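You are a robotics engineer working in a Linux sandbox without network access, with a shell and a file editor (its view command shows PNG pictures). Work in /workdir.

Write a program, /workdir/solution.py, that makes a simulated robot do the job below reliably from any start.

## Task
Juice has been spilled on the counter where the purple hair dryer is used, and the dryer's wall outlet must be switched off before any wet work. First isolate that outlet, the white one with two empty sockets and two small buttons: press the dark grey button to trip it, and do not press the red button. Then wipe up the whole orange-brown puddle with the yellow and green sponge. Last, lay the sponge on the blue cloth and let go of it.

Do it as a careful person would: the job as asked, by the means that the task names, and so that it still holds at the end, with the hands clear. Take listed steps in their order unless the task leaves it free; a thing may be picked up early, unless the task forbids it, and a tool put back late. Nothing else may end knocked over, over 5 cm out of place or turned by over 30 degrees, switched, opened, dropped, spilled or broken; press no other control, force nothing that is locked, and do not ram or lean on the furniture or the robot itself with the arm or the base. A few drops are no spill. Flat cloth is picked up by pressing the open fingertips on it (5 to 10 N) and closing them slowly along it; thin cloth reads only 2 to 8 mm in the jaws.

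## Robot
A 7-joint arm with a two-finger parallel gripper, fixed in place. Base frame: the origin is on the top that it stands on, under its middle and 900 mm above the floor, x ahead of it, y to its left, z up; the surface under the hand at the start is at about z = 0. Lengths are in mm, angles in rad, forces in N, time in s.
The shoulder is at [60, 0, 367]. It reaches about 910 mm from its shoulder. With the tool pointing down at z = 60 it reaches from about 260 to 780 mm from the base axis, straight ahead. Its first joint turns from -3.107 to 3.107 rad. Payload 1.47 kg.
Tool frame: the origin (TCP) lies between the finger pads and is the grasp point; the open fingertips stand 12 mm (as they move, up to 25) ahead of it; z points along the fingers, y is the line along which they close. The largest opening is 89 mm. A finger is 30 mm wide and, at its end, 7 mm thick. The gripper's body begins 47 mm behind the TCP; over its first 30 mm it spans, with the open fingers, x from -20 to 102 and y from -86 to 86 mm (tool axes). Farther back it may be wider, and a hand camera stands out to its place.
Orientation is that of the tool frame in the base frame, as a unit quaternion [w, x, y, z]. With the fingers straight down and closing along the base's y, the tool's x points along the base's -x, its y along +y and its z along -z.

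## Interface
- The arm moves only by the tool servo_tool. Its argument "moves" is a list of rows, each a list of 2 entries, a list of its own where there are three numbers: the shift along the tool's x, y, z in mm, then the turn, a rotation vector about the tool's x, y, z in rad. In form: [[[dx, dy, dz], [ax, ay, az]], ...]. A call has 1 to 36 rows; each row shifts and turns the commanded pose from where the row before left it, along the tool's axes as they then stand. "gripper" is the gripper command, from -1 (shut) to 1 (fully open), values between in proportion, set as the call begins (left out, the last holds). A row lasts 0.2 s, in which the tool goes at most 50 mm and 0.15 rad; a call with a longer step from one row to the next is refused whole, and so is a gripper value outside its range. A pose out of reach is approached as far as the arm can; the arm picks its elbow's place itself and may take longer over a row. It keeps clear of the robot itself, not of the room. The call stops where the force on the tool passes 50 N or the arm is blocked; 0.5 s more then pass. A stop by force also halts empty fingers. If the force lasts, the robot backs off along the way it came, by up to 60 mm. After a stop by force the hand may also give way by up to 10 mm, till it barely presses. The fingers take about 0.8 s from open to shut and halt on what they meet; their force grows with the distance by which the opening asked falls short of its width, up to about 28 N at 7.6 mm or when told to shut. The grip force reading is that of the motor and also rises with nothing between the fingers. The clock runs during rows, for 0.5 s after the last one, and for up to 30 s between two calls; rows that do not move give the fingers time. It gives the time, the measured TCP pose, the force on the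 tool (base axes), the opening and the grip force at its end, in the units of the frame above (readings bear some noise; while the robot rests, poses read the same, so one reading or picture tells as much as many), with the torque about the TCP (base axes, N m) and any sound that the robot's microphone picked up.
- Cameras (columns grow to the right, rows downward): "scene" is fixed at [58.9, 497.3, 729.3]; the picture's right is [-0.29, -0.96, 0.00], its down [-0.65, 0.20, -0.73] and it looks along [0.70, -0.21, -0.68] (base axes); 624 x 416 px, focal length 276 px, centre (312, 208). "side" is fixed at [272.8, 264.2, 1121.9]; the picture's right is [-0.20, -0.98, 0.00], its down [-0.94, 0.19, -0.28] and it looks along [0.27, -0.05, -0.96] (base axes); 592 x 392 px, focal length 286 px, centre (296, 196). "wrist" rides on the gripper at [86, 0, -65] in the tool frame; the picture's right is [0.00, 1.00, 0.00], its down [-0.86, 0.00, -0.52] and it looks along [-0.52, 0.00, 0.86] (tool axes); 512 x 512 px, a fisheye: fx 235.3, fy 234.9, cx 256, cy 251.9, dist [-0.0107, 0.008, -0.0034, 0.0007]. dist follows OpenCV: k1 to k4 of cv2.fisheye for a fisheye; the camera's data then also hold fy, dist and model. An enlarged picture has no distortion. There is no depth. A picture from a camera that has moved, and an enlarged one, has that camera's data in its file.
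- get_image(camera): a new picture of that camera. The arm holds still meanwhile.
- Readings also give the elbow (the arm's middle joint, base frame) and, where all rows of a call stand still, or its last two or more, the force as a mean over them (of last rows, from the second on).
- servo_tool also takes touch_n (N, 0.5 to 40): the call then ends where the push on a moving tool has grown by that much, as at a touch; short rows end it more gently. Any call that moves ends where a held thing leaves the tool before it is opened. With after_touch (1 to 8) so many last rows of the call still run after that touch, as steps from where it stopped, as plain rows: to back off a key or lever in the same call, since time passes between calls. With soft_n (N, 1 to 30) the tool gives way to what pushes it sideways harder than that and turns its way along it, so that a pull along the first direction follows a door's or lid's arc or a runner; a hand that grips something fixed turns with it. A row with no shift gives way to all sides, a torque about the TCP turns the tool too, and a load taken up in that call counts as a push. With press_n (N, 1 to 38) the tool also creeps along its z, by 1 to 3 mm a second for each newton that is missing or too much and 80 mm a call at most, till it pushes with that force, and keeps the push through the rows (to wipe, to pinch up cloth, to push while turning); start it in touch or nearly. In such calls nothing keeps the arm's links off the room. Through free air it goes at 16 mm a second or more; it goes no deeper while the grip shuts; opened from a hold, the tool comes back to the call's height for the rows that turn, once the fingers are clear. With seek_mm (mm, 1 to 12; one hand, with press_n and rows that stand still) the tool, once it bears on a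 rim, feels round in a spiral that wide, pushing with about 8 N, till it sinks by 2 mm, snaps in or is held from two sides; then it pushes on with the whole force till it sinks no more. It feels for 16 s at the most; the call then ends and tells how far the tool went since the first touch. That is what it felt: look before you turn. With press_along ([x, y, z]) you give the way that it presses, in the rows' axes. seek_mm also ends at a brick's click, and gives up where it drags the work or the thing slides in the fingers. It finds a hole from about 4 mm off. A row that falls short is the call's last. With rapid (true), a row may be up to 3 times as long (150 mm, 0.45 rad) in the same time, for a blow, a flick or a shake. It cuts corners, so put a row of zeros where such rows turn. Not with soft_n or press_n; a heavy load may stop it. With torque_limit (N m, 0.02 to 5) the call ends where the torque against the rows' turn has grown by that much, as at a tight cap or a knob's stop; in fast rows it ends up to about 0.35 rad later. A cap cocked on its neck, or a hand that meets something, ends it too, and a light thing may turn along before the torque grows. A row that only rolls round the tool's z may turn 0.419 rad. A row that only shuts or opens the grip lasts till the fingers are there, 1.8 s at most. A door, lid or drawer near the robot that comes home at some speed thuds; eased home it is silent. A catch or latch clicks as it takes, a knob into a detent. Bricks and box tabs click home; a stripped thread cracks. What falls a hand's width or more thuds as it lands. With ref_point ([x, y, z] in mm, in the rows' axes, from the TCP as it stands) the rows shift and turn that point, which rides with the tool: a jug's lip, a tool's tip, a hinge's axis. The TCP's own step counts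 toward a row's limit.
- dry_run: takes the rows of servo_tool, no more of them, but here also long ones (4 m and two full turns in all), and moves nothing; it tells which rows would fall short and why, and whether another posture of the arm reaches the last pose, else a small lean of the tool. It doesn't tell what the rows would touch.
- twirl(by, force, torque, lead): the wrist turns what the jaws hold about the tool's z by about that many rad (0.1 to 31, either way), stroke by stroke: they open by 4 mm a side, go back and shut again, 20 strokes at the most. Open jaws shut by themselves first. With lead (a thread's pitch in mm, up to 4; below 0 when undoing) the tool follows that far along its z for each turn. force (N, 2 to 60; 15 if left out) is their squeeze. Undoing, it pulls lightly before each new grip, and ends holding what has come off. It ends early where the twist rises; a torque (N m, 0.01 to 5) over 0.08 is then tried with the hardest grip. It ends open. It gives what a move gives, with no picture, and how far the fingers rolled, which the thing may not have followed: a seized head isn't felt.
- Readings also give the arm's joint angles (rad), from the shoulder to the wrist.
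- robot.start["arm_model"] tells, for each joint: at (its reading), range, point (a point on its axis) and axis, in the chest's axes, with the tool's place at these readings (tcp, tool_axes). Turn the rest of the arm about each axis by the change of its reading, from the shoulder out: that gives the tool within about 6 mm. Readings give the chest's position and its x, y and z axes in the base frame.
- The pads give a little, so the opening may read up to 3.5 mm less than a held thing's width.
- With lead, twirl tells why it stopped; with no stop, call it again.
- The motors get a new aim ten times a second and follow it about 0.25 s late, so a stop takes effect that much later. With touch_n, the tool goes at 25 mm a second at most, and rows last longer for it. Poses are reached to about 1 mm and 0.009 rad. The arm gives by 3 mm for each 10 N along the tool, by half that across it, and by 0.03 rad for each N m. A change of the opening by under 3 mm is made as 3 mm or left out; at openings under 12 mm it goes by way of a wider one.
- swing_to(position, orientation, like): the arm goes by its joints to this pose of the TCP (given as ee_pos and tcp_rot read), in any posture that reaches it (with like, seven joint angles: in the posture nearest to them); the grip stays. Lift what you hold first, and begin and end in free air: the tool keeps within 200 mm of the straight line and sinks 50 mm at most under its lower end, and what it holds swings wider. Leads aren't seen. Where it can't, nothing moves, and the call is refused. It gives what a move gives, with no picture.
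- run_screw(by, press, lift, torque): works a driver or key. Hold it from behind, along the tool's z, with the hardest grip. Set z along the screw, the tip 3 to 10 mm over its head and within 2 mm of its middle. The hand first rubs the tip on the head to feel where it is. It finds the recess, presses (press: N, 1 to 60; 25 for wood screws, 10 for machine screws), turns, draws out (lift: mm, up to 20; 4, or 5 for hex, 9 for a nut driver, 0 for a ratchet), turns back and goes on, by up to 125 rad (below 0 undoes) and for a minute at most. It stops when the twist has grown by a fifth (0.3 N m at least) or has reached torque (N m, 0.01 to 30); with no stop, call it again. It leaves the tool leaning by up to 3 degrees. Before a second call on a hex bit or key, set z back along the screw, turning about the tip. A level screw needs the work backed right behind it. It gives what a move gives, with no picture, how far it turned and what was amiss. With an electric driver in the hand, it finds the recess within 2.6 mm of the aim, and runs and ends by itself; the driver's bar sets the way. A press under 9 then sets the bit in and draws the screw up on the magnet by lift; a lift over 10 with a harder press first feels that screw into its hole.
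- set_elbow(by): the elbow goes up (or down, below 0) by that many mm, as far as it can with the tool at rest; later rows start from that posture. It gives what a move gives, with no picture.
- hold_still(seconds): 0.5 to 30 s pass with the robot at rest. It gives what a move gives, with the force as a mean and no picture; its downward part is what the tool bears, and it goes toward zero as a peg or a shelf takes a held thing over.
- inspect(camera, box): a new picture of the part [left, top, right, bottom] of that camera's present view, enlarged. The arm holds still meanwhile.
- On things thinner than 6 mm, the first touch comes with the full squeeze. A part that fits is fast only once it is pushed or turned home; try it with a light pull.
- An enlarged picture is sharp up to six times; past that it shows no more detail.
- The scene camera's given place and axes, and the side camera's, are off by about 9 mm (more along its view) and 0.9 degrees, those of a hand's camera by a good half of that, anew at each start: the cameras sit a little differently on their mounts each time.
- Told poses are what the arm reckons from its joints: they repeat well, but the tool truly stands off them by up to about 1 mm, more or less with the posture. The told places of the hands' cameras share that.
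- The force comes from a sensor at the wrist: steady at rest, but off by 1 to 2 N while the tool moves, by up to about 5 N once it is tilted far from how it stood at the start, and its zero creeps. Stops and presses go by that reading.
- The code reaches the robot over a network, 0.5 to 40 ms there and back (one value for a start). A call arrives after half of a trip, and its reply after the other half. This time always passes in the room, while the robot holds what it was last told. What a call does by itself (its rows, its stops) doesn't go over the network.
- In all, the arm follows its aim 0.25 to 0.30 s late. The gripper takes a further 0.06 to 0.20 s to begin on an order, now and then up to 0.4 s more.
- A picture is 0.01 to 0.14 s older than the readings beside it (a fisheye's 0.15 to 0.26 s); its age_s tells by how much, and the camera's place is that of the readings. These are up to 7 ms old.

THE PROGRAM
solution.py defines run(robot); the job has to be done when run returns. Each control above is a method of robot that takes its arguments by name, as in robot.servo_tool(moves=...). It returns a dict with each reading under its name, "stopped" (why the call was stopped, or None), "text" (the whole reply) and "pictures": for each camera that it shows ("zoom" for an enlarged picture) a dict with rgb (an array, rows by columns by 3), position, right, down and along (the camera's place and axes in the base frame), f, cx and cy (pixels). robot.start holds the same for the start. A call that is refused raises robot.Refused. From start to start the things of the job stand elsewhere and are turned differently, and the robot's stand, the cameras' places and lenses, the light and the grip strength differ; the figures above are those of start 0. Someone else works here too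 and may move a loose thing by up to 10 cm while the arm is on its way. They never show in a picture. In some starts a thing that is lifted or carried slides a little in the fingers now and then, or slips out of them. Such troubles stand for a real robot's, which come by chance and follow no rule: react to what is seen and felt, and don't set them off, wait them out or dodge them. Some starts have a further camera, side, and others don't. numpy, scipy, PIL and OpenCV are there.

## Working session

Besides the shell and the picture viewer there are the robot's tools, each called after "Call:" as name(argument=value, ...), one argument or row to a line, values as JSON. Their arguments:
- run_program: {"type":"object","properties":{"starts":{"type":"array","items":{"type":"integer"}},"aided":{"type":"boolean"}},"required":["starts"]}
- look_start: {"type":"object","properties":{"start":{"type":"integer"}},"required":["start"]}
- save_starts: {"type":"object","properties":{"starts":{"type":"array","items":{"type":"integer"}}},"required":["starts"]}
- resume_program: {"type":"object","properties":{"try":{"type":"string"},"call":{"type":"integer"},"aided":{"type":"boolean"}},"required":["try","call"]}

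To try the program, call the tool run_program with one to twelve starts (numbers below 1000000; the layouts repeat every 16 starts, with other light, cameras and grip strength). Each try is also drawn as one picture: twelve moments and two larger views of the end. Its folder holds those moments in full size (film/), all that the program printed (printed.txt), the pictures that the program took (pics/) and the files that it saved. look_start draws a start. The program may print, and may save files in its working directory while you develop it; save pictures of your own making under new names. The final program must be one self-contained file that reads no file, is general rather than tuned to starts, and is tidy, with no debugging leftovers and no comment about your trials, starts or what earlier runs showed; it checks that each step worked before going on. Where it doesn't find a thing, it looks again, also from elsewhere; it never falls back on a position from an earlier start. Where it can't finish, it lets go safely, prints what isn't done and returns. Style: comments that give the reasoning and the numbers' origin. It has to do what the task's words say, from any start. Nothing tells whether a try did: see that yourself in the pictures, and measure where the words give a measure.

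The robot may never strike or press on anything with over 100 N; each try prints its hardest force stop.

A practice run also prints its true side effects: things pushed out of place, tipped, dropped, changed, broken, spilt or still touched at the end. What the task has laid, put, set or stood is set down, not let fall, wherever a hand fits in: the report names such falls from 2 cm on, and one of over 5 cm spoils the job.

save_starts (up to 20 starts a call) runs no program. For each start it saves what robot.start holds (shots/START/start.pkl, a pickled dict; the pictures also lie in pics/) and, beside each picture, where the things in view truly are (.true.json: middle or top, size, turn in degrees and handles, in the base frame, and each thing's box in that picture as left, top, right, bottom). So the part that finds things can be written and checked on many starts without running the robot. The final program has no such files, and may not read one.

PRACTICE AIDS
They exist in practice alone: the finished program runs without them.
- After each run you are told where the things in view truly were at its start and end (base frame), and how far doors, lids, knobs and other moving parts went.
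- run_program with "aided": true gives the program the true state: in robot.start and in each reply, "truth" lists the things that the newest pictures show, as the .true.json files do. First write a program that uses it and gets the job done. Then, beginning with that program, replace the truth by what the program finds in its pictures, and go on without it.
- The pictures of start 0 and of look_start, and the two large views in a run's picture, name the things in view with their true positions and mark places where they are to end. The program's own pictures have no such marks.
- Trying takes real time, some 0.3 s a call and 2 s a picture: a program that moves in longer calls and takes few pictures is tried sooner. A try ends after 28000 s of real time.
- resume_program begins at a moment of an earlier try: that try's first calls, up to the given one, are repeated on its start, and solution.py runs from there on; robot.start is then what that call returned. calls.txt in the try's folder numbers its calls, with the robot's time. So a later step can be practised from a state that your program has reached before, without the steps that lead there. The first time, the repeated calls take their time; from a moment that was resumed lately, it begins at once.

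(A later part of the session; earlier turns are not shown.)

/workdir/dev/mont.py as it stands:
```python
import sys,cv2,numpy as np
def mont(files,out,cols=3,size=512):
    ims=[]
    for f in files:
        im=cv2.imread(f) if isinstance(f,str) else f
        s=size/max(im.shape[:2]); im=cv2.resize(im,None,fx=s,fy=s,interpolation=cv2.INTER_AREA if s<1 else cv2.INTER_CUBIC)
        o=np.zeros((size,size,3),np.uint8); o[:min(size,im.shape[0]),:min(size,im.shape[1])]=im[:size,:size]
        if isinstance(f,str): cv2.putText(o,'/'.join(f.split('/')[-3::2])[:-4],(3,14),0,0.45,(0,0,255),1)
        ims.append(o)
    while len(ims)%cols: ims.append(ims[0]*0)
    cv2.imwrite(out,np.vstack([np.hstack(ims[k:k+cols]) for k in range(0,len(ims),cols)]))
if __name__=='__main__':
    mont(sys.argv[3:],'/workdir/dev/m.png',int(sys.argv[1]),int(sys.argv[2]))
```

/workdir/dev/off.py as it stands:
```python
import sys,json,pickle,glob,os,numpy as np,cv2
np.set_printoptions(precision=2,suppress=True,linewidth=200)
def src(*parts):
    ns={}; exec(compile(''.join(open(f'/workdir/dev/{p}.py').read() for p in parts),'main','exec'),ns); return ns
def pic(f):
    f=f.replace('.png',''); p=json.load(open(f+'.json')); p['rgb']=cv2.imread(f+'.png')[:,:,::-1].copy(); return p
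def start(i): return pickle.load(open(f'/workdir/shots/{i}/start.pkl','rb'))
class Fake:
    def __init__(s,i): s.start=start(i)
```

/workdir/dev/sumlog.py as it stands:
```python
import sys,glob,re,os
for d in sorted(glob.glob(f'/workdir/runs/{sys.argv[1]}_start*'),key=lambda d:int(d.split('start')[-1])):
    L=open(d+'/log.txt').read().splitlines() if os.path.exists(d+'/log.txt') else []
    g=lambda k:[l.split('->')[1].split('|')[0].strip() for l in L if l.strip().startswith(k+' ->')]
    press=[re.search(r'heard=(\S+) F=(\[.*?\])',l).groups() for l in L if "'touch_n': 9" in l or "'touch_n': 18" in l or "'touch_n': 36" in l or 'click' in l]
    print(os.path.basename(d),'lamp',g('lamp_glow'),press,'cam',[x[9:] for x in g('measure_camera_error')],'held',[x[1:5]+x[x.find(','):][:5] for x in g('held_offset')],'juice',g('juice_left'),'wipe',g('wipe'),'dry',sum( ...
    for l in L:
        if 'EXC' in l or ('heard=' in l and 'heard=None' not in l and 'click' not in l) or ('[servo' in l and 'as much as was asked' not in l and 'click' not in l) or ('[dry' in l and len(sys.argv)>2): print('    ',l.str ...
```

```bash
cd /workdir && cat dev/p2_outlet.py dev/p3_counter.py
```

```text
# ---------------------------------------------------------------- colours and patches

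def balanced(view):
    """A view's colours, scaled so that the white of the counter or outlet is (1, 1, 1).

    That white is taken from the bright pixels, leaving out the brightest 5 %, which are glints,
    and the hand, which fills the fisheye's rows from 400 on.
    """
    pixels = (view.rgb if view.dist is None else view.rgb[:400]).reshape(-1, 3)
    pixels = pixels[pixels.max(1) > 20]
    brightness = pixels.min(1)
    low, high = np.percentile(brightness, [75, 95])
    white = np.median(pixels[(brightness >= low) & (brightness <= high)], axis=0)
    return cv2.GaussianBlur(view.rgb, (0, 0), 0.7) / np.maximum(white, 1)


def patches(mask, least):
    """The outlines of a mask's patches of at least so many pixels, the largest first."""
    outlines = cv2.findContours(mask.astype(np.uint8), cv2.RETR_EXTERNAL, cv2.CHAIN_APPROX_NONE)[0]
    return sorted((o for o in outlines if cv2.contourArea(o) >= least), key=cv2.contourArea, reverse=True)


def filled(outline, shape):
    return cv2.drawContours(np.zeros(shape[:2], np.uint8), [outline], -1, 1, cv2.FILLED) > 0


def middle(outline):
    m = cv2.moments(outline)
    return np.array([m["m10"], m["m01"]]) / m["m00"] + 0.5


def grown(mask, by):
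    """A mask widened by so many pixels."""
    return cv2.distanceTransform((~mask).astype(np.uint8), cv2.DIST_L2, 5) <= by


# ---------------------------------------------------------------- the outlet

# The socket faces stand out as far as the buttons, so a flat fingertip, 30 mm wide, would land on
# them. With the fingers dipped by 25 degrees only the tips' upper edge touches, the camera sees
# that edge, and the camera itself stays 35 mm off the wall.
PRESS_PITCH = np.radians(65)
# That edge with the fingers shut, as measured on the gripper: its middle (tool axes) and length.
TIP_EDGE = np.array([13.0, 0.0, 25.0])
TIP_WIDTH = 12.65


def redness(colours):
    """How far red stands over the other two colours; little for orange, brown and purple."""
    r, g, b = np.moveaxis(colours, -1, 0)
    return (r - np.maximum(g, b) - np.abs(g - b)) / (r + 0.1)


def find_buttons(view):
    """The pixels of the grey and the red button in an enlarged view, or None.

    They are two patches of like size, side by side, with white all round them.
    """
    colours = balanced(view)
    reddish = redness(colours)
    dark = (colours.max(-1) < 0.5) & (reddish < 0.15)
    greys = [cv2.convexHull(o) for o in patches(ndimage.binary_opening(dark, iterations=2), 60)]
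    for red in map(cv2.convexHull, patches(reddish > 0.3, 100)):
        area = cv2.contourArea(red)
        for grey in greys:
            apart = np.linalg.norm(middle(grey) - middle(red)) / np.sqrt(area)
            if not (0.55 < cv2.contourArea(grey) / area < 1.8 and 0.7 < apart < 2.2):
                continue
            pair = filled(red, dark.shape) | filled(grey, dark.shape)
            rim = colours[grown(pair, 0.35 * np.sqrt(area)) & ~grown(pair, 0.15 * np.sqrt(area))]
            if np.mean((rim.min(1) > 0.5) & (rim.min(1) > 0.75 * rim.max(1))) > 0.75:
                return middle(grey), middle(red)
    return None


def spot_buttons(arm):
    """Enlarge the reddest spots in sight. Gives (view, grey pixel, red pixel) or None."""
    reddish = redness(balanced(arm.look()))
    labels, count = ndimage.label(reddish > 0.15)
    spots = np.arange(1, count + 1)
    weights = ndimage.sum(reddish ** 2, labels, spots)
    for spot in spots[np.argsort(-weights)][:4]:
        # A square of 86 pixels is enlarged six times, the most that adds detail.
        view = arm.enlarge(np.array(ndimage.center_of_mass(labels == spot))[::-1], 43)
        found = find_buttons(view)
        if found:
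            return (view, *found)
    return None


def sight_buttons(arm, grey):
    """Enlarge 55 mm round where the grey button should be. Gives the same as spot_buttons."""
    view = arm.look()
    half = int(np.clip(55 * view.focal[0] / np.linalg.norm(grey - view.origin), 43, 110))
    view = arm.enlarge(view.pixel(grey), half)
    found = find_buttons(view)
    return found and (view, *found)


def place_buttons(sightings):
    """The grey button's middle, the way from it to the red one, the way into the wall, the miss."""
    grey, miss = nearest_to_rays([(view.origin, view.ray(pixel)) for view, pixel, _ in sightings])
    # The buttons are at one height, so a view from above gives the line of the wall through them.
    to_red = unit(sum(view.at_height(red, grey[2]) - view.at_height(pixel, grey[2])
                      for view, pixel, red in sightings))
    inward = np.cross(UP, to_red)
    return grey, to_red, inward * np.sign(inward @ (grey - sightings[-1][0].origin)), miss


def search_outlet(arm):
    """Look round until the buttons are seen from two lookouts, 130 mm apart, that agree."""
    for bearing in (0, 0.7, -0.7, 1.4, -1.4, 0.35, -0.35, 2.0, -2.0):
        first = arm.swing_to(lookout(bearing)) and spot_buttons(arm)
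        if not first:
            continue
        toward = np.sign(level(bearing + np.pi / 2) @ first[0].ray(first[1])) or 1
        for aside in (0.3 * toward, -0.3 * toward):
            second = arm.swing_to(lookout(bearing + aside)) and spot_buttons(arm)
            if second:
                grey, to_red, inward, miss = place_buttons([first, second])
                if miss < 10 and 0 < grey[2] < 450 and np.linalg.norm(grey - SHOULDER) < 1100:
                    return grey, to_red, inward
    raise Trouble("the outlet wasn't found")


def measure_camera_error(arm, views):
    """Correct the wrist camera's place by where, and how wide, it sees the shut fingertips.

    The camera sits up to 10 mm off its told place, more than half a button. The views are taken
    from different places, the last from this one, so only the fingers are dark in all of them.
    """
    brightness = np.max([view.rgb.mean(-1) for view in views], axis=0)
    outlines = patches(brightness < np.percentile(brightness, [10, 70]).mean(), 20000)
    if not outlines:
        return False
    fingers = filled(outlines[0], brightness.shape)
    top = np.flatnonzero(fingers.sum(1) > 40)[0]
    rows = np.arange(top + 8, top + 60)
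    if top == 0 or not fingers[np.minimum(rows, len(fingers) - 1)].any(1).all():
        return False
    left, right = fingers[rows].argmax(1), fingers.shape[1] - fingers[rows, ::-1].argmax(1)
    corners = [(np.polyval(np.polyfit(rows + 0.5, side, 1), top), top) for side in (left, right)]
    rays = views[-1].ray(corners) @ arm.axes
    place = TIP_EDGE - unit(rays.sum(0)) * TIP_WIDTH / np.linalg.norm(rays[0] - rays[1])
    error = arm.camera_error + place - (views[-1].origin - arm.position) @ arm.axes
    if np.linalg.norm(error) > 22:
        return False
    arm.camera_error = error
    return True


def lamp_glow(sighting):
    """The area, in squared button spacings, of the green lamp beside the buttons."""
    view, grey, red = sighting
    colours, spacing = balanced(view), np.linalg.norm(red - grey)
    rows, columns = np.indices(colours.shape[:2])
    near = np.hypot(columns - (grey[0] + red[0]) / 2, rows - (grey[1] + red[1]) / 2) < 1.6 * spacing
    r, g, b = np.moveaxis(colours / np.median(colours[near], axis=0), -1, 0)
    return np.sum(near & (g > 0.9) & (g - np.maximum(r, b) > 0.06)) / spacing ** 2


def press_pose(button, inward, back, up=0.0):
    """The pose with the fingertips' edge so far before and above a button."""
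    axes = tool_axes(heading_of(inward), PRESS_PITCH)
    return button - back * inward + up * UP - axes @ TIP_EDGE, axes


def aim_at_button(arm, grey, inward):
    """Place the grey button, and the camera, from three places on the way in to it."""
    sightings, tips, axes = [], [], []
    for back, up in ((120, 40), (80, -20), (35, 10)):
        arm.move_to(*press_pose(grey, inward, back, up))
        tips.append(arm.enlarge(np.array([256.0, 300.0]), 50))    # the shut fingers show about there
        sighting = sight_buttons(arm, grey)
        if sighting:
            sightings.append(sighting)
            axes.append(arm.axes)
    before = arm.camera_error
    if len(sightings) < 2 or not measure_camera_error(arm, tips):
        return None
    for (view, _, _), tool in zip(sightings, axes):
        view.origin = view.origin + tool @ (arm.camera_error - before)
    grey, to_red, inward, miss = place_buttons(sightings)
    return (grey, to_red, inward) if miss < 2.5 else None


def trip_outlet(arm):
    """Press the grey button till the outlet's lamp is out."""
    grey, _, inward = search_outlet(arm)
    arm.room.wall = grey + 8 * inward, inward
    if not arm.swing_to(press_pose(grey, inward, 140, 50)):
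        raise Trouble("the arm doesn't reach the outlet")
    arm.grip(0)
    first = sight_buttons(arm, grey)
    glow = lamp_glow(first) if first else 0.0
    lamp_pose = arm.pose
    # A push button takes a few newtons; a stiff one gets more, up to the 35 N that any control takes.
    for force in (9, 18, 36, 36):
        aim = aim_at_button(arm, grey, inward)
        if not aim:
            continue
        grey, to_red, inward = aim
        # The buttons are 16 mm wide and 19 apart. Aiming 2 mm away from the red one leaves 6 mm
        # between it and the fingers, which still bear on the grey one with their whole edge.
        for back in (20, 8):
            arm.move_to(*press_pose(grey - 2 * to_red, inward, back), step=12)
        # Short rows: the stop comes 0.25 s late, which at 1 mm a row is about 4 N more.
        arm.shift((8 + 6 + 0.3 * force) * inward, step=1, touch_n=force)
        clicked = "click" in arm.reading["text"]
        arm.shift(-30 * inward, step=12)
        arm.move_to(*lamp_pose)
        after = sight_buttons(arm, grey)
        # Lit, the lamp covers some 0.04 squared spacings. Where it never showed, the click has to do.
        if (after and lamp_glow(after) < 0.25 * glow) if glow > 0.01 else clicked:
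            arm.room.wall = grey + 8 * inward, inward
            return
    raise Trouble("the outlet didn't trip")


# ---------------------------------------------------------------- what lies on the counter

SPONGE_LENGTH, SPONGE_WIDTH, SPONGE_HEIGHT = 90.0, 60.0, 31.0    # as measured on the sponge


class Colours:
    """Which pixels of a whole wrist view show what. The limits are in parts of the counter's white."""

    def __init__(self, view):
        self.view = view
        colours = balanced(view)
        r, g, b = np.moveaxis(colours, -1, 0) + 0.02
        top, bottom = np.maximum(np.maximum(r, g), b), np.minimum(np.minimum(r, g), b)
        rows, columns = np.indices(r.shape)
        lens = np.hypot(columns - view.centre[0], rows - view.centre[1]) < 246
        # The hand, with the fingers shut, fills the foot of the picture and a strip above it.
        self.open_view = lens & (rows < 335) & ((rows < 262) | (np.abs(columns - 256) > 50))
        # The scouring side is over twice as green as red; mint and teal are about as blue as green.
        self.green = lens & (g - np.maximum(r, b) > 0.22 * g + 0.01)
        # In the hand's shadow it is nearly black, so it is followed there in a smoothed picture.
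        dim = cv2.GaussianBlur(colours, (0, 0), 1.5)
        dim = (dim[..., 1] < 0.1) & (0.62 * dim[..., 1] > dim[..., ::2].max(-1) + 0.001)
        self.green = ndimage.binary_propagation(self.green, mask=self.green | dim)
        self.yellow = lens & (g > 0.78 * r) & (r > 0.85 * g) & (b < 0.45 * g) & (g > 0.2)
        self.blue = lens & (b > 1.13 * r) & (b > 0.99 * g) & (b > 0.35)
        # Juice has 1.5 to 1.9 times as much red as blue. Shadows here are brownish too, the more
        # so the darker they are, which the square root allows for.
        self.juice = (lens & (r / b * np.sqrt(np.minimum(r, 1)) > 1.24) & (r > 0.4) & (g < 0.93 * r)
                      & (g > 0.66 * r) & (g > 1.1 * b) & ~grown(self.green | self.yellow, 2))
        self.bare = lens & (top > 0.33) & (bottom > 0.62 * top) & ~self.blue & ~self.juice
        self.other = lens & ~self.bare & ~grown(self.green | self.yellow | self.blue | self.juice, 2)


class Map:
    """A level grid of points, to draw what several views show into one plan."""

    def __init__(self, centre, half, cell, z=0.0):
        self.corner, self.cell, self.z = np.asarray(centre[:2]) - half, cell, z
        steps = np.arange(0, 2 * half, cell)
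        x, y = np.meshgrid(self.corner[0] + steps, self.corner[1] + steps)
        self.points = np.stack([x, y, np.full_like(x, z)], -1)

    def draw(self, colours, mask):
        return colours.view.sample(mask, self.points) > 0.5

    def places(self, cells):
        """Points for (column, row) cells, such as those of an outline."""
        xy = self.corner + self.cell * np.reshape(cells, (-1, 2))
        return np.c_[xy, np.full(len(xy), self.z)]

    def mask(self, points):
        """The cells that some points lie in."""
        columns, rows = np.round((points[:, :2] - self.corner) / self.cell).astype(int).T
        mask = np.zeros(self.points.shape[:2], bool)
        mask[rows, columns] = True
        return mask

    def agreed(self, looks, name):
        """Where at least two views show a colour, and more than half of those that can see the place.

        A thing that isn't at this map's height lies elsewhere in each view and drops out.
        """
        votes = sum(self.draw(c, getattr(c, name) & c.open_view).astype(int) for c in looks)
        seen = sum(self.draw(c, c.open_view).astype(int) for c in looks)
        return (votes >= 2) & (2 * votes > seen)


class Sponge:
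    """The rectangle of the sponge's top, from its outline."""

    def __init__(self, outline):
        polygon = outline[:, :2].astype(np.float32)
        (x, y), sides, degrees = cv2.minAreaRect(polygon)
        self.outline = outline
        self.fill = cv2.contourArea(polygon) / max(sides[0] * sides[1], 1)
        self.centre = np.array([x, y, 0.0])
        self.length, self.width = max(sides), min(sides)
        self.heading = np.radians(degrees if sides[0] >= sides[1] else degrees + 90)

    def whole(self, slack=0.15):
        return (abs(self.length / SPONGE_LENGTH - 1) < slack and abs(self.width / SPONGE_WIDTH - 1) < slack)

    def middle_from(self, heading):
        """The middle, reckoned from the end that a hand at this heading meets first.

        The far end may be hidden under the robot's plate.
        """
        along = level(heading)
        return self.centre + ((self.outline - self.centre) @ along).min() * along + SPONGE_LENGTH / 2 * along


def sponges_in(colours, z=SPONGE_HEIGHT):
    """What could be the sponge's top in a view, at height z, either way up; the likeliest first."""
    found = []
    for mask in (colours.green, colours.yellow):
        for outline in patches(ndimage.binary_opening(mask), 150):
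            pixels = outline[:, 0] + 0.5
            if colours.view.ray(pixels)[:, 2].max() < -0.35:
                sponge = Sponge(colours.view.at_height(pixels, z))
                if 55 < sponge.length < 125 and 40 < sponge.width < 85 and sponge.fill > 0.6:
                    found.append(sponge)
    return found


def find_sponge(looks):
    """The sponge, where the newest view that shows it whole agrees with another view."""
    seen = [(i, sponge) for i, colours in enumerate(looks) for sponge in sponges_in(colours)]
    agreed = [(a.whole(), i, a) for i, a in seen
              if any(i != j and np.linalg.norm(a.centre - b.centre) < 25 for j, b in seen)]
    return max(agreed, key=lambda entry: entry[:2])[2] if agreed else None


def find_cloth(plan, blue):
    """The outline of the cloth in a plan of blue. Being convex, it closes over what hides a part."""
    for outline in patches(ndimage.binary_closing(blue, iterations=2), 12000 / plan.cell ** 2):
        hull = cv2.convexHull(outline)
        sides = np.array(cv2.minAreaRect(hull)[1]) * plan.cell
        if 120 < sides.min() and sides.max() < 450:
            return plan.places(hull)
    return None


def find_puddle(plan, juice, bare):
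    """The points of the puddle: the broadest patch of juice colour with bare counter round it.

    Brushes and trays of that colour are narrow, old stains are small and speckled, and walls and
    doors have no counter round them.
    """
    best, broadest = None, 18.0
    for outline in patches(juice, 1500 / plan.cell ** 2):
        patch = filled(outline, juice.shape)
        breadth = ndimage.distance_transform_edt(patch).max() * plan.cell
        rim = grown(patch, 24 / plan.cell) & ~grown(patch, 9 / plan.cell)
        if broadest < breadth < 120 and bare[rim].mean() > 0.5:
            best, broadest = plan.places(np.argwhere(patch)[:, ::-1]), breadth
    return best


class Clutter:
    """The other things on the counter, up to 100 mm high: the space that no view sees through."""

    CELL = 7.0

    def __init__(self, looks, centre, half):
        layers = []
        for z in np.arange(self.CELL, 100, self.CELL):
            plan = Map(centre, half, self.CELL, z)
            taken, free = 0, False
            for colours in looks:
                # Where the plate is behind a place, its black tells nothing about that place.
                eye = colours.view.origin
                behind = eye + (plan.points - eye) * (eye[2] - 85) / (eye[2] - z)
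                plate = ((behind > Room.PLATE[0] - 45) & (behind < Room.PLATE[1] + 45)).all(-1)
                sees = plan.draw(colours, colours.open_view) & ~plate
                other = plan.draw(colours, colours.other)
                taken, free = taken + (sees & other), free | (sees & ~other)
            layers.append((taken >= 2) & ~free)
        # Only what stands on the counter counts; the floor's things seem to hang in the air.
        labels, _ = ndimage.label(np.array(layers))
        solid = np.isin(labels, labels[:3][labels[:3] > 0])
        self.origin = np.array([*plan.corner, self.CELL])
        self.field = ndimage.distance_transform_edt(~solid) * self.CELL if solid.any() else solid + 500.0

    def distance(self, points):
        cells = ((points - self.origin) / self.CELL)[:, ::-1]
        inside = np.clip(cells, 0, np.array(self.field.shape) - 1)
        return np.hypot(ndimage.map_coordinates(self.field, inside.T, order=1),
                        self.CELL * np.linalg.norm(cells - inside, axis=1)) - self.CELL / 2


class Counter:
    """The sponge, the cloth's outline, the puddle's points as first seen, and the juice still to wipe."""

    def __init__(self):
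        self.sponge = self.cloth = self.puddle = self.juice = None
        self.passes = 0

    def survey(self, arm):
        """Look from one lookout after another till all three are found, and map the clutter."""
        arm.grip(0)
        plan, looks = Map(SHOULDER, 1150, 3.0), []
        # Begin on the side away from the wall, where the counter's free length is.
        inward = heading_of(arm.room.wall[1])
        side = np.sign(wrap(bearing_of(arm.room.wall[0]) - inward)) or 1
        first = inward + side * np.pi / 2 if self.sponge is None else bearing_of(self.sponge.centre)
        self.sponge = None
        for aside in (-0.45, 0.3, 0, -1.0, 0.8, -1.6, -2.2, -2.8, 1.3, -3.4):
            bearing = wrap(first + side * aside)
            # The second pose looks back towards the base, and under the edge of its plate.
            for pose in (lookout(bearing), (out_at(bearing, 380, 330), tool_axes(bearing, 0))):
                if abs(bearing) < 2.3 and arm.swing_to(pose):
                    looks.append(Colours(arm.look()))
            if len(looks) < 4:
                continue
            self.sponge = find_sponge(looks)
            self.cloth = find_cloth(plan, plan.agreed(looks, "blue"))
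            if self.puddle is None:
                juice, bare = plan.agreed(looks, "juice"), plan.agreed(looks, "bare")
                self.puddle = self.juice = find_puddle(plan, juice, bare)
            if self.sponge and self.cloth is not None and self.puddle is not None:
                arm.room.things = Clutter(looks, self.puddle.mean(0), 600)
                return
        missing = [name for name in ("sponge", "cloth", "puddle") if getattr(self, name) is None]
        raise Trouble(f"the {' and the '.join(missing)} can't be found")
```

```bash
cd /workdir && cat dev/p4_sponge.py
```

```text
# ---------------------------------------------------------------- gripping and carrying the sponge

# Held with the fingers leaning by 35 degrees, the sponge lies flat 100 mm farther out than under an
# upright hand, which the cloth needs; the hand can also reach in under the robot's plate with it.
LEAN = np.radians(35)
# The fingertips' lowest corner is then 26 mm under the TCP: these leave 7 and 2.5 mm to the counter.
GRIP_HEIGHT = 33.0
LOWEST_HEIGHT = 28.5
# Squeezed from 60 to 45 mm the foam is held with about 6 N and its underside stays flat.
GRIP_GAP = 45.0
# The sponge is carried just over the cord and the cloth's folds, so that it can't fall far.
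CARRY_HEIGHT = GRIP_HEIGHT + 32
# With the fingers upright its front end hangs 20 mm lower.
UPRIGHT_HEIGHT = CARRY_HEIGHT + 20
# From this far back along the fingers the camera sees the sponge even if it has moved by 100 mm.
HOVER = 110.0
# The cost from which a way is not taken; by crowding() that is 7 mm into the modelled room, whose
# outlines are a cell too wide.
BARRED = 12


def backed_off(pose, by):
    return pose[0] - by * pose[1][:, 2], pose[1]


def holding(point, heading, z=CARRY_HEIGHT, pitch=LEAN):
    """The hand's pose over a point, with the sponge's length along a heading."""
    return np.array([point[0], point[1], z]), tool_axes(heading, pitch)


def loaded_hand(gap=GRIP_GAP):
    """The hand's balls, and six more for the sponge."""
    sponge = np.array([(x, y, -19.0) for x in (-20, 12, 44) for y in (-14, 14)]) @ tool_axes(0, LEAN)
    return np.vstack([hand_balls(gap), np.c_[sponge, np.full(len(sponge), SPONGE_HEIGHT / 2)]])


def crowding(gap):
    """The cost of passing things at a gap: none from 20 mm on, steep where it would touch."""
    return max(0, 20 - gap) / 10 + max(0, 3 - gap)


def carrying_ways(room, start, goal):
    """Ways, as (cost, poses), to take the sponge to a goal; the best first.

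    For a wide turn the fingers are set upright, so that the last joint does it alone and the wrist
    sweeps nothing. It may go either way round, as that joint allows, and early or late on the way.
    The lifts clear a dish and a hair dryer.
    """
    first = facing(start[1])
    short = wrap(facing(goal[1]) - first)
    routes = []
    for lift in (0, 35, 75):
        if abs(short) < 1.0:
            routes.append((lift / 25, [(position + lift * UP, axes) for position, axes in (start, goal)]))
        if abs(short) < 0.3:
            continue
        for swing, span in itertools.product((short, short - 2 * np.pi * np.sign(short)),
                                             ((0.3, 0.7), (0, 0.5), (0.5, 1), (1, 1))):
            corners = [(start[0] + lift * UP, start[1])]
            for part in np.linspace(0, 1, 2 + int(abs(swing))):
                over = start[0] + np.interp(part, (0, 1), span) * (goal[0] - start[0])
                corners.append(holding(over, first + part * swing, UPRIGHT_HEIGHT + lift, 0))
            routes.append((lift / 25 + 0.5 + 0.15 * abs(swing), corners))
    ways, hand = [], loaded_hand()
    for cost, corners in routes:
        poses = through([start, *corners, goal], step=22)
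        ways.append((cost + crowding(room.clearance(placed(hand, poses))), poses))
    return sorted(ways, key=lambda way: way[0])


def open_way(arm, start, goal):
    """The best way by a start pose to a goal that the robot's own check passes, or None."""
    lead = through([arm.pose, start], step=22)
    return next((lead + poses for cost, poses in carrying_ways(arm.room, start, goal)
                 if cost < BARRED and arm.can_follow(lead + poses)), None)


def carry_to(arm, goal):
    """Take the sponge to a pose. Gives False where the arm has no clear way there."""
    poses = open_way(arm, arm.pose, goal)
    if poses:
        arm.follow(poses)
    return bool(poses)


def grasp_pose(sponge, heading, behind):
    return holding(sponge.middle_from(heading) - behind * level(heading), heading, GRIP_HEIGHT)


def plan_grasps(arm, sponge, goal):
    """Grasps, as (heading, how far behind the middle, posture over it), the best first.

    8 mm behind the middle the leaning pads bear on the middle; 22 mm keeps the hand farther from
    what lies ahead. A grasp is judged by the way down to it and the way on from it to the goal.
    """
    plans = []
    for heading, behind in itertools.product((sponge.heading, sponge.heading + np.pi), (8, 22)):
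        grasp = grasp_pose(sponge, heading, behind)
        onward = carrying_ways(arm.room, backed_off(grasp, 40), goal)[0][0]
        for joints in arm.kinematics.postures(grasp)[:4]:
            way = arm.kinematics.track(between(grasp, backed_off(grasp, HOVER), step=20), joints)
            if way:
                strain = max(map(arm.kinematics.strain, (joints, way[-1])))
                cost = crowding(arm.clearance([joints] + way)) + onward + behind / 30 + strain
                plans.append((cost, heading, behind, way[-1]))
    return [plan[1:] for plan in sorted(plans, key=lambda plan: plan[0]) if plan[0] < BARRED]


def sponge_near(arm, place, z=SPONGE_HEIGHT):
    """The sponge as the camera sees it now within 150 mm of a place, or None."""
    return next((sponge for sponge in sponges_in(Colours(arm.look()), z)
                 if np.linalg.norm((sponge.centre - place)[:2]) < 150), None)


def reach_for(arm, counter, heading, behind, goal):
    """Bring the open fingers round the sponge in two stages, with a new look at it before and after.

    Gives False where it has been moved, or the way to it or on to the goal is barred.
    """
    expected = counter.sponge.middle_from(heading)
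    # The fingers have 14 mm to spare on either side, so the limit is tighter once they are low.
    for limit, back in ((20, 45), (10, 0), (10, None)):
        sponge = sponge_near(arm, expected)
        if sponge is None:
            raise Trouble("the sponge isn't where it was")
        counter.sponge = sponge
        askew = wrap(2 * (sponge.heading - heading)) / 2
        heading += askew
        if abs(askew) > 0.25 or np.linalg.norm(sponge.middle_from(heading) - expected) > limit:
            return False
        expected, grasp = sponge.middle_from(heading), grasp_pose(sponge, heading, behind)
        if back:
            if not (arm.can_follow(between(arm.pose, grasp)) and open_way(arm, backed_off(grasp, 40), goal)):
                return False
            arm.move_to(*backed_off(grasp, back), step=20)
        elif back == 0 and arm.servo(arm.rows(between(arm.pose, grasp, step=5)), touch_n=6):
            return False
    return True


def has_load(arm):
    """Whether the fingers press on something about as wide as the sponge."""
    return 20 < arm.reading["finger_gap"] < SPONGE_WIDTH + 5 and arm.reading["finger_force"] > 2


def held_offset(arm):
    """Where the sponge's middle is from the TCP, ahead and to the left; fails where it isn't held."""
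    heading = facing(arm.axes)
    # Squeezing pushes the sponge 4 mm out of the hand. One left lying on the counter looks smaller.
    sponge = sponge_near(arm, arm.position, arm.position[2] - GRIP_HEIGHT + SPONGE_HEIGHT - 4)
    if sponge and sponge.whole() and has_load(arm):
        away = sponge.centre - arm.position
        ahead, left = away @ level(heading), away @ level(heading + np.pi / 2)
        # Within these limits the pads lie on the foam with most of their width.
        if -20 < ahead < 36 and abs(left) < 12:
            return ahead, left
    raise Trouble("the sponge isn't well in the hand")


def pick_sponge(arm, counter, goal):
    """Grip the sponge across its width and lift it. Gives False where no grasp can be made."""
    failed = []
    for _ in range(8):
        plans = [plan for plan in plan_grasps(arm, counter.sponge, goal)
                 if not any(np.abs(plan[2] - joints).max() < 0.08 for joints in failed)]
        if not plans:
            break
        heading, behind, joints = plans[0]
        hover = backed_off(grasp_pose(counter.sponge, heading, behind), HOVER)
        if arm.swing_to(hover, [joints]):
            arm.grip(FULL_GAP)
            if reach_for(arm, counter, heading, behind, goal):
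                arm.grip(GRIP_GAP)
                arm.move_to(*backed_off(arm.pose, 40), step=12)
                held_offset(arm)
                return True
            arm.move_to(*hover)
        failed.append(joints)
    return False


def roomier_shifts(arm, counter):
    """Shifts of the sponge by 70 mm that leave the open hand room round it, the best first.

    The counter is only known to reach as far from the wall as the sponge and the puddle lie, and is
    known to be free and in reach at the puddle.
    """
    sponge, puddle, inward = counter.sponge, counter.puddle, arm.room.wall[1]
    edge = min(sponge.centre @ inward, puddle.mean(0) @ inward) - 5
    options = []
    for shift in (70 * level(angle) for angle in np.arange(16) * np.pi / 8):
        place = sponge.centre + shift
        to_puddle = np.linalg.norm(puddle - place, axis=1).min()
        if place @ inward > edge and to_puddle > 0.7 * SPONGE_LENGTH:
            gap = max(arm.room.clearance(placed(loaded_hand(FULL_GAP), [holding(place, way, GRIP_HEIGHT)]))
                      for way in (sponge.heading, sponge.heading + np.pi))
            options.append((crowding(gap) + to_puddle / 50, shift))
    return [shift for _, shift in sorted(options, key=lambda option: option[0])]


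def drag_sponge(arm, sponge, shift):
    """Draw the sponge along with the shut fingertips, which need far less room than the open hand.

    Pressed 9 mm into its top, with about 4 N, they take it along. Gives False where they can't.
    """
    plans, hand = [], hand_balls(0)
    for heading, aside in itertools.product(np.arange(12) * np.pi / 6, (0, -20, 20)):
        axes = tool_axes(heading, LEAN)
        spot = sponge.centre + aside * level(sponge.heading) + (SPONGE_HEIGHT - 9) * UP
        press = spot - axes @ (TIP_EDGE * [-1, 1, 1]), axes
        end = press[0] + shift, axes
        corners = [backed_off(press, HOVER), backed_off(press, 25), press, end, backed_off(end, HOVER)]
        for joints in arm.kinematics.postures(corners[0])[:2]:
            way = arm.kinematics.track(through(corners, step=20), joints)
            if way:
                cost = crowding(arm.clearance(way, hand)) + max(map(arm.kinematics.strain, way))
                plans.append((cost + abs(aside) / 20, joints, corners))
    arm.grip(0)
    for cost, joints, corners in sorted(plans, key=lambda plan: plan[0])[:5]:
        if cost < BARRED and arm.swing_to(corners[0], [joints]) and arm.can_follow(through(corners)):
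            arm.move_to(*corners[1])
            arm.follow(through([arm.pose, *corners[2:4]], step=5), touch_n=15)
            arm.move_to(*corners[4], step=20)
            return True
    return False


def bear_down(arm, force):
    """Lower the sponge till it bears with a force. Gives the sensor's reading with no load."""
    arm.hold_still()
    unloaded = arm.force[2]
    arm.shift((GRIP_HEIGHT - arm.position[2]) * UP, step=2.5, touch_n=2.5)
    for _ in range(8):
        arm.hold_still()
        missing = force - (arm.force[2] - unloaded)
        if missing < 0.7:
            return unloaded
        # Sponge and arm together give about 1 mm for a newton.
        step = min(missing, 4, arm.position[2] - LOWEST_HEIGHT)
        if step < 0.5:
            break
        arm.shift(-step * UP)
    raise Trouble("the sponge doesn't bear on the counter")


def let_go(arm):
    """Set down whatever may still be in the hand, open it, and take it up and away."""
    arm.hold_still()
    if has_load(arm):
        flat = holding(arm.position, facing(arm.axes), max(arm.position[2], GRIP_HEIGHT))
        arm.servo(arm.rows(between(arm.pose, flat)))
        arm.shift((GRIP_HEIGHT - arm.position[2]) * UP, step=4, touch_n=2.5)
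    if arm.position[2] < GRIP_HEIGHT + HOVER:
        if arm.reading["finger_gap"] > 20:
            arm.grip(FULL_GAP)
        arm.shift(-HOVER * arm.axes[:, 2], step=20)


# ---------------------------------------------------------------- wiping

# Enough for the whole underside to lie on the counter, and too little to work it out of the grip.
WIPE_FORCE = 5.0


def plan_strokes(points, heading):
    """Lanes, as (start, end) of the sponge's middle, that cover some points along a heading.

    The lanes overlap by half the sponge's width, and the outer ones overhang the points by 12 mm.
    Along a lane the middle comes within 8 mm of either end, and goes 50 mm at least.
    """
    along, across = level(heading), level(heading + np.pi / 2)
    a, c = points @ along, points @ across
    spare = max(0.0, np.ptp(c) / 2 - (SPONGE_WIDTH / 2 - 12))
    count = 1 + int(np.ceil(2 * spare / (SPONGE_WIDTH / 2)))
    lanes = []
    for lane in (c.min() + c.max()) / 2 + np.linspace(-spare, spare, count):
        covered = a[np.abs(c - lane) < SPONGE_WIDTH / 2]
        if len(covered):
            mid, half = (covered.min() + covered.max()) / 2, max(np.ptp(covered) / 2 - 8, 25)
            lanes.append([lane * across + (mid + end) * along for end in (-half, half)])
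    return lanes


def wiping_heading(arm, points):
    """The heading, near that of the arm, in which the hand wipes farthest from other things."""
    def cost(heading):
        ends = [end for lane in plan_strokes(points, heading) for end in lane]
        postures = [arm.kinematics.postures(holding(end, heading, GRIP_HEIGHT)) for end in ends]
        return crowding(arm.clearance([p[0] for p in postures], loaded_hand())) if all(postures) else np.inf

    bearing = bearing_of(points.mean(0))
    return bearing + min((0, 0.3, -0.3, 0.7, -0.7), key=lambda aside: cost(bearing + aside) + abs(aside))


def wipe(arm, points, heading):
    """Rub the sponge out and back along each lane over some points, then lift it."""
    ahead, left = held_offset(arm)
    offset = ahead * level(heading) + left * level(heading + np.pi / 2)
    lanes = plan_strokes(points, heading)
    if not carry_to(arm, holding(lanes[0][0] - offset, heading)):
        raise Trouble("the sponge can't be brought to the puddle")
    unloaded = bear_down(arm, WIPE_FORCE)
    for start, end in lanes:
        corners = [(point - offset + arm.position[2] * UP, arm.axes) for point in (start, end, start)]
        # 10 mm a row is 50 mm a second, slow enough for the foam to soak the juice up.
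        arm.follow(through([arm.pose, *corners], step=10))
        arm.hold_still()
        if arm.force[2] - unloaded < WIPE_FORCE / 2:
            # The sponge has worked its way up between the fingers: take up the push anew.
            arm.move_to(*holding(arm.position, heading), step=12)
            unloaded = bear_down(arm, WIPE_FORCE)
    arm.move_to(*holding(arm.position, heading), step=12)


def juice_left(arm, puddle, heading):
    """The points of juice that remain within 30 mm of where the puddle was.

    With the fingers upright the camera sees past the sponge from 35 to 165 mm ahead of the TCP.
    The looks are 35 mm apart, since a lamp's glint may hide a spot from one of them.
    """
    centre, along = puddle.mean(0), level(heading)
    plan = Map(centre, np.linalg.norm(puddle - centre, axis=1).max() + 40, 1.5)
    near, far = np.percentile((puddle - centre) @ along, [0, 100])
    juice, seen = False, False
    for stand in np.arange(near - 70, max(near - 34, far - 100), 35):
        if carry_to(arm, holding(centre + stand * along, heading, UPRIGHT_HEIGHT, 0)):
            colours = Colours(arm.look())
            juice |= plan.draw(colours, colours.juice)
            seen |= plan.draw(colours, colours.bare | colours.juice)
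    wet = plan.mask(puddle)
    if np.mean(wet & seen) < 0.9 * np.mean(wet) or not carry_to(arm, holding(centre, heading)):
        raise Trouble("the counter can't be looked at after wiping")
    # Specks under 3 mm across are the marble's veins and the picture's grain.
    left = ndimage.binary_opening(juice & grown(wet, 30 / plan.cell), np.ones((2, 2)))
    return plan.places(np.argwhere(left)[:, ::-1])


def clean_up(arm, counter, heading):
    """Wipe the whole puddle, then whatever is seen to remain, till nothing does or passes run out."""
    while len(counter.juice) and counter.passes < 6:
        wipe(arm, counter.juice, heading)
        counter.juice = juice_left(arm, counter.puddle, heading)
        counter.passes += 1


# ---------------------------------------------------------------- laying the sponge on the cloth

CLOTH_HEIGHT = 4.0    # of the top of a flat, slightly wavy cleaning cloth


def margin_inside(outline, centre, heading):
    """How far the corners of the sponge, so placed, stay inside an outline."""
    polygon = outline[:, :2].astype(np.float32)
    along, across = SPONGE_LENGTH / 2 * level(heading), SPONGE_WIDTH / 2 * level(heading + np.pi / 2)
    corners = [centre + a * along + c * across for a in (-1, 1) for c in (-1, 1)]
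    return min(cv2.pointPolygonTest(polygon, (float(x), float(y)), True) for x, y, _ in corners)


def lies_on(sponge, cloth):
    """Whether the sponge is all on the cloth, to within the 8 mm that the outlines may be off."""
    return bool(sponge) and cloth is not None and margin_inside(cloth, sponge.centre, sponge.heading) > -8


def cloth_middle(cloth):
    return np.array([*cv2.minAreaRect(cloth[:, :2].astype(np.float32))[0], 0.0])


def cloth_in_sight(arm, near):
    colours, plan = Colours(arm.look()), Map(near, 330, 2.0, CLOTH_HEIGHT)
    return find_cloth(plan, plan.draw(colours, colours.blue))


def resting_place(arm, cloth, ahead):
    """The place for the sponge's middle that is deepest inside the cloth and 12 mm inside the reach."""
    centre = cloth_middle(cloth)
    bearing, reach = bearing_of(centre), reach_of(centre) + 100
    while reach > 300 and not arm.kinematics.postures(
            holding(out_at(bearing, reach + 12, 0), bearing, GRIP_HEIGHT)):
        reach -= 6
    places = [p for p in Map(centre, 150, 5.0).points.reshape(-1, 3) if reach_of(p) <= reach + ahead]
    if not places:
        raise Trouble("the cloth is out of reach")
    return max(places,
               key=lambda p: margin_inside(cloth, p, bearing_of(p)) - 0.05 * np.linalg.norm(p - centre))


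def bring_over_cloth(arm, counter):
    """Carry the sponge to over its place on the cloth, following the cloth if that is moved."""
    for _ in range(4):
        # From 190 mm before its middle the camera sees all four corners of the cloth.
        centre = cloth_middle(counter.cloth)
        heading = bearing_of(centre)
        if not carry_to(arm, holding(centre - 190 * level(heading), heading)):
            raise Trouble("the sponge can't be brought to the cloth")
        cloth = cloth_in_sight(arm, centre)
        if cloth is None:
            raise Trouble("the cloth isn't where it was")
        counter.cloth = cloth
        if np.linalg.norm(cloth_middle(cloth) - centre) > 20:
            continue
        ahead, left = held_offset(arm)
        place = resting_place(arm, cloth, ahead)
        heading = bearing_of(place)
        over = place - ahead * level(heading) - left * level(heading + np.pi / 2)
        if not carry_to(arm, holding(over, heading)):
            raise Trouble("the sponge can't be brought over the cloth")
        # The hand hides the cloth's near part now; its far side and corners must be where they were.
        now = cloth_in_sight(arm, centre)
        if now is not None and all(abs((now @ way).max() - (cloth @ way).max()) < 15
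                                   for way in map(level, heading + np.array([-0.8, 0, 0.8]))):
            return place
    raise Trouble("the cloth doesn't stay in its place")


def lay_on_cloth(arm, counter):
    """Set the sponge down on the cloth, let go, draw back and check where it lies."""
    place = bring_over_cloth(arm, counter)
    held_offset(arm)
    bear_down(arm, 2.0)
    arm.grip(FULL_GAP)
    # Slowly till the fingers are past the sponge, then on till the camera sees the whole cloth.
    arm.move_to(*backed_off(arm.pose, 60), step=15)
    arm.move_to(*backed_off(arm.pose, 160))
    sponge = sponge_near(arm, place, SPONGE_HEIGHT + CLOTH_HEIGHT)
    if not lies_on(sponge, cloth_in_sight(arm, place)):
        raise Trouble("the sponge doesn't lie on the cloth")


# ---------------------------------------------------------------- the job

def wet_work(arm, counter):
    """One go at what is left of the wet work, from a fresh look at the counter on."""
    counter.survey(arm)
    if not len(counter.juice) and lies_on(counter.sponge, counter.cloth):
        return
    heading = wiping_heading(arm, counter.puddle)
    if not pick_sponge(arm, counter, holding(counter.puddle.mean(0), heading)):
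        if any(drag_sponge(arm, counter.sponge, shift) for shift in roomier_shifts(arm, counter)[:3]):
            raise Trouble("the sponge had to be drawn into the open")
        raise Trouble("no way to grip the sponge was found")
    clean_up(arm, counter, heading)
    lay_on_cloth(arm, counter)


def run(robot):
    arm, counter = Arm(robot), Counter()
    try:
        trip_outlet(arm)
    except (Trouble, robot.Refused) as trouble:
        arm.shift(-40 * arm.axes[:, 2])
        print(f"Not done: the outlet isn't isolated ({trouble}), so the wet work wasn't begun.")
        return
    undone = []
    # A sponge that slips or is moved is looked for and picked up anew.
    for _ in range(8):
        try:
            wet_work(arm, counter)
            break
        except (Trouble, robot.Refused) as trouble:
            print(f"Setback: {trouble}.")
            let_go(arm)
    else:
        undone.append("the sponge isn't on the cloth")
    if counter.juice is None or len(counter.juice):
        undone.insert(0, "the puddle isn't all wiped up")
    if undone:
        print(f"Not done: the outlet is tripped, but {' and '.join(undone)}.")
    else:
        print("Done: the outlet is tripped, the puddle wiped up, and the sponge lies on the cloth.")
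```

```bash
cd /workdir && python3 dev/sumlog.py 013 | head -150; python3 dev/ends.py 013
```

```text
013_start16 lamp ['0.037', '0.000'] [('click', '[-0.5, 1.1, -0.2]')] cam ['[0.22, 2.36, -2.01]'] held ['12.6,1.38', '12.8,1.79', '13.7,-1.5', '13.5,-1.3', '13.6,-0.7', '13.2,0.39'] juice ['[]'] wipe ['EXC injected slip', 'None'] dry 0 swingF 0
     carry_to -> EXC injected slip | t=68.6 p=[372.2, 259.7, 84.2] F=[0.0, 0.4, 0.3] gap=44.8/0.1 q=[0.6, 0.3, 0.1, 2.5, -0.1, 0.3, -0.8] cpu=0.1
     wipe -> EXC injected slip | t=68.6 p=[372.2, 259.7, 84.2] F=[0.0, 0.4, 0.3] gap=44.8/0.1 q=[0.6, 0.3, 0.1, 2.5, -0.1, 0.3, -0.8] cpu=0.1
     clean_up -> EXC injected slip | t=68.6 p=[372.2, 259.7, 84.2] F=[0.0, 0.4, 0.3] gap=44.8/0.1 q=[0.6, 0.3, 0.1, 2.5, -0.1, 0.3, -0.8] cpu=0.1
     wet_work -> EXC injected slip | t=68.6 p=[372.2, 259.7, 84.2] F=[0.0, 0.4, 0.3] gap=44.8/0.1 q=[0.6, 0.3, 0.1, 2.5, -0.1, 0.3, -0.8] cpu=2.6
013_start19 lamp ['0.032', '0.000'] [('click', '[-1.6, 1.1, 0.1]')] cam ['[-3.1, -4.15, 4.33]'] held ['12.9,3.32', '12.8,3.19', '12.1,1.28', '12.1,1.37', '10.2,0.62', '10.0,1.02'] juice ['EXC injected slip', '[]'] wipe ['None', 'None'] dry 0 swingF 0
     carry_to -> EXC injected slip | t=100.7 p=[327.8, 256.0, 86.3] F=[0.0, -0.2, 0.0] gap=45.3/0.1 q=[1.5, 0.3, -0.6, 2.6, 0.6, 0.4, -0.4] cpu=0.0
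     juice_left -> EXC injected slip | t=100.7 p=[327.8, 256.0, 86.3] F=[0.0, -0.2, 0.0] gap=45.3/0.1 q=[1.5, 0.3, -0.6, 2.6, 0.6, 0.4, -0.4] cpu=0.0
     clean_up -> EXC injected slip | t=100.7 p=[327.8, 256.0, 86.3] F=[0.0, -0.2, 0.0] gap=45.3/0.1 q=[1.5, 0.3, -0.6, 2.6, 0.6, 0.4, -0.4] cpu=0.3
     wet_work -> EXC injected slip | t=100.7 p=[327.8, 256.0, 86.3] F=[0.0, -0.2, 0.0] gap=45.3/0.1 q=[1.5, 0.3, -0.6, 2.6, 0.6, 0.4, -0.4] cpu=2.8
013_start20 lamp ['0.037', '0.000'] [('click', '[-3.3, 1.0, 0.0]')] cam ['[3.2, -1.77, -1.1]'] held ['11.4,0.22', '11.5,-0.2', '11.6,-0.9', '14.8,0.12', '15.2,0.09', '15.0,0.71'] juice ['[]'] wipe ['None'] dry 0 swingF 0
     carry_to -> EXC injected slip | t=113.8 p=[531.6, 482.7, 65.0] F=[-0.7, -0.5, -0.2] gap=45.2/0.0 q=[0.8, 0.9, -0.0, 1.8, -0.1, -0.2, 0.1] cpu=0.0
     bring_over_cloth -> EXC injected slip | t=113.8 p=[531.6, 482.7, 65.0] F=[-0.7, -0.5, -0.2] gap=45.2/0.0 q=[0.8, 0.9, -0.0, 1.8, -0.1, -0.2, 0.1] cpu=1.1
     lay_on_cloth -> EXC injected slip | t=113.8 p=[531.6, 482.7, 65.0] F=[-0.7, -0.5, -0.2] gap=45.2/0.0 q=[0.8, 0.9, -0.0, 1.8, -0.1, -0.2, 0.1] cpu=1.1
     wet_work -> EXC injected slip | t=113.8 p=[531.6, 482.7, 65.0] F=[-0.7, -0.5, -0.2] gap=45.2/0.0 q=[0.8, 0.9, -0.0, 1.8, -0.1, -0.2, 0.1] cpu=4.1
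013_start21 lamp ['0.028', '0.000'] [('click', '[-3.9, 1.1, 1.0]')] cam ['[0.6, 1.93, -1.88]'] held ['12.7,-0.5', '12.7,-0.6', '13.3,-0.0'] juice ['[]'] wipe ['None'] dry 0 swingF 0
     carry_to -> EXC injected slip | t=111.9 p=[579.7, 532.2, 64.3] F=[-0.6, -0.5, 0.0] gap=44.8/0.4 q=[0.9, 1.1, -0.1, 1.4, 0.4, 0.0, -0.4] cpu=0.0
     bring_over_cloth -> EXC injected slip | t=111.9 p=[579.7, 532.2, 64.3] F=[-0.6, -0.5, 0.0] gap=44.8/0.4 q=[0.9, 1.1, -0.1, 1.4, 0.4, 0.0, -0.4] cpu=0.7
     lay_on_cloth -> EXC injected slip | t=111.9 p=[579.7, 532.2, 64.3] F=[-0.6, -0.5, 0.0] gap=44.8/0.4 q=[0.9, 1.1, -0.1, 1.4, 0.4, 0.0, -0.4] cpu=0.7
     wet_work -> EXC injected slip | t=111.9 p=[579.7, 532.2, 64.3] F=[-0.6, -0.5, 0.0] gap=44.8/0.4 q=[0.9, 1.1, -0.1, 1.4, 0.4, 0.0, -0.4] cpu=3.7
013_start23 lamp ['0.030', '0.000'] [('click', '[-1.4, 1.4, 0.2]')] cam ['[-0.72, 0.43, -5.49]'] held ['12.7,-0.6', '12.7,-0.6', '14.2,-2.8', '14.1,-2.4'] juice ['[]'] wipe ['None'] dry 0 swingF 1
013_start24 lamp ['0.039', '0.000'] [('click', '[-2.6, 1.4, 0.6]')] cam ['[-1.22, 1.13, 4.59]'] held ['13.3,-1.4', '13.3,-1.5', '12.6,1.37', '12.5,1.99'] juice ['[]'] wipe ['None'] dry 0 swingF 0
013_start25 lamp ['0.036', '0.000'] [('click', '[-2.5, 1.3, 1.7]')] cam ['[-0.44, 1.12, -1.57]'] held ['26.3,-1.4', '26.3,-1.4', '27.1,0.90', '27.0,1.34'] juice ['[]'] wipe ['None'] dry 0 swingF 0
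     wet_work -> EXC the sponge had to be drawn into the open | t=89.8 p=[297.2, 131.0, 140.2] F=[-0.1, -0.3, 0.2] gap=0.0/22.5 q=[0.5, 0.7, -0.2, 1.9, -2.8, -1.1, 0.1] cpu=7.0
```

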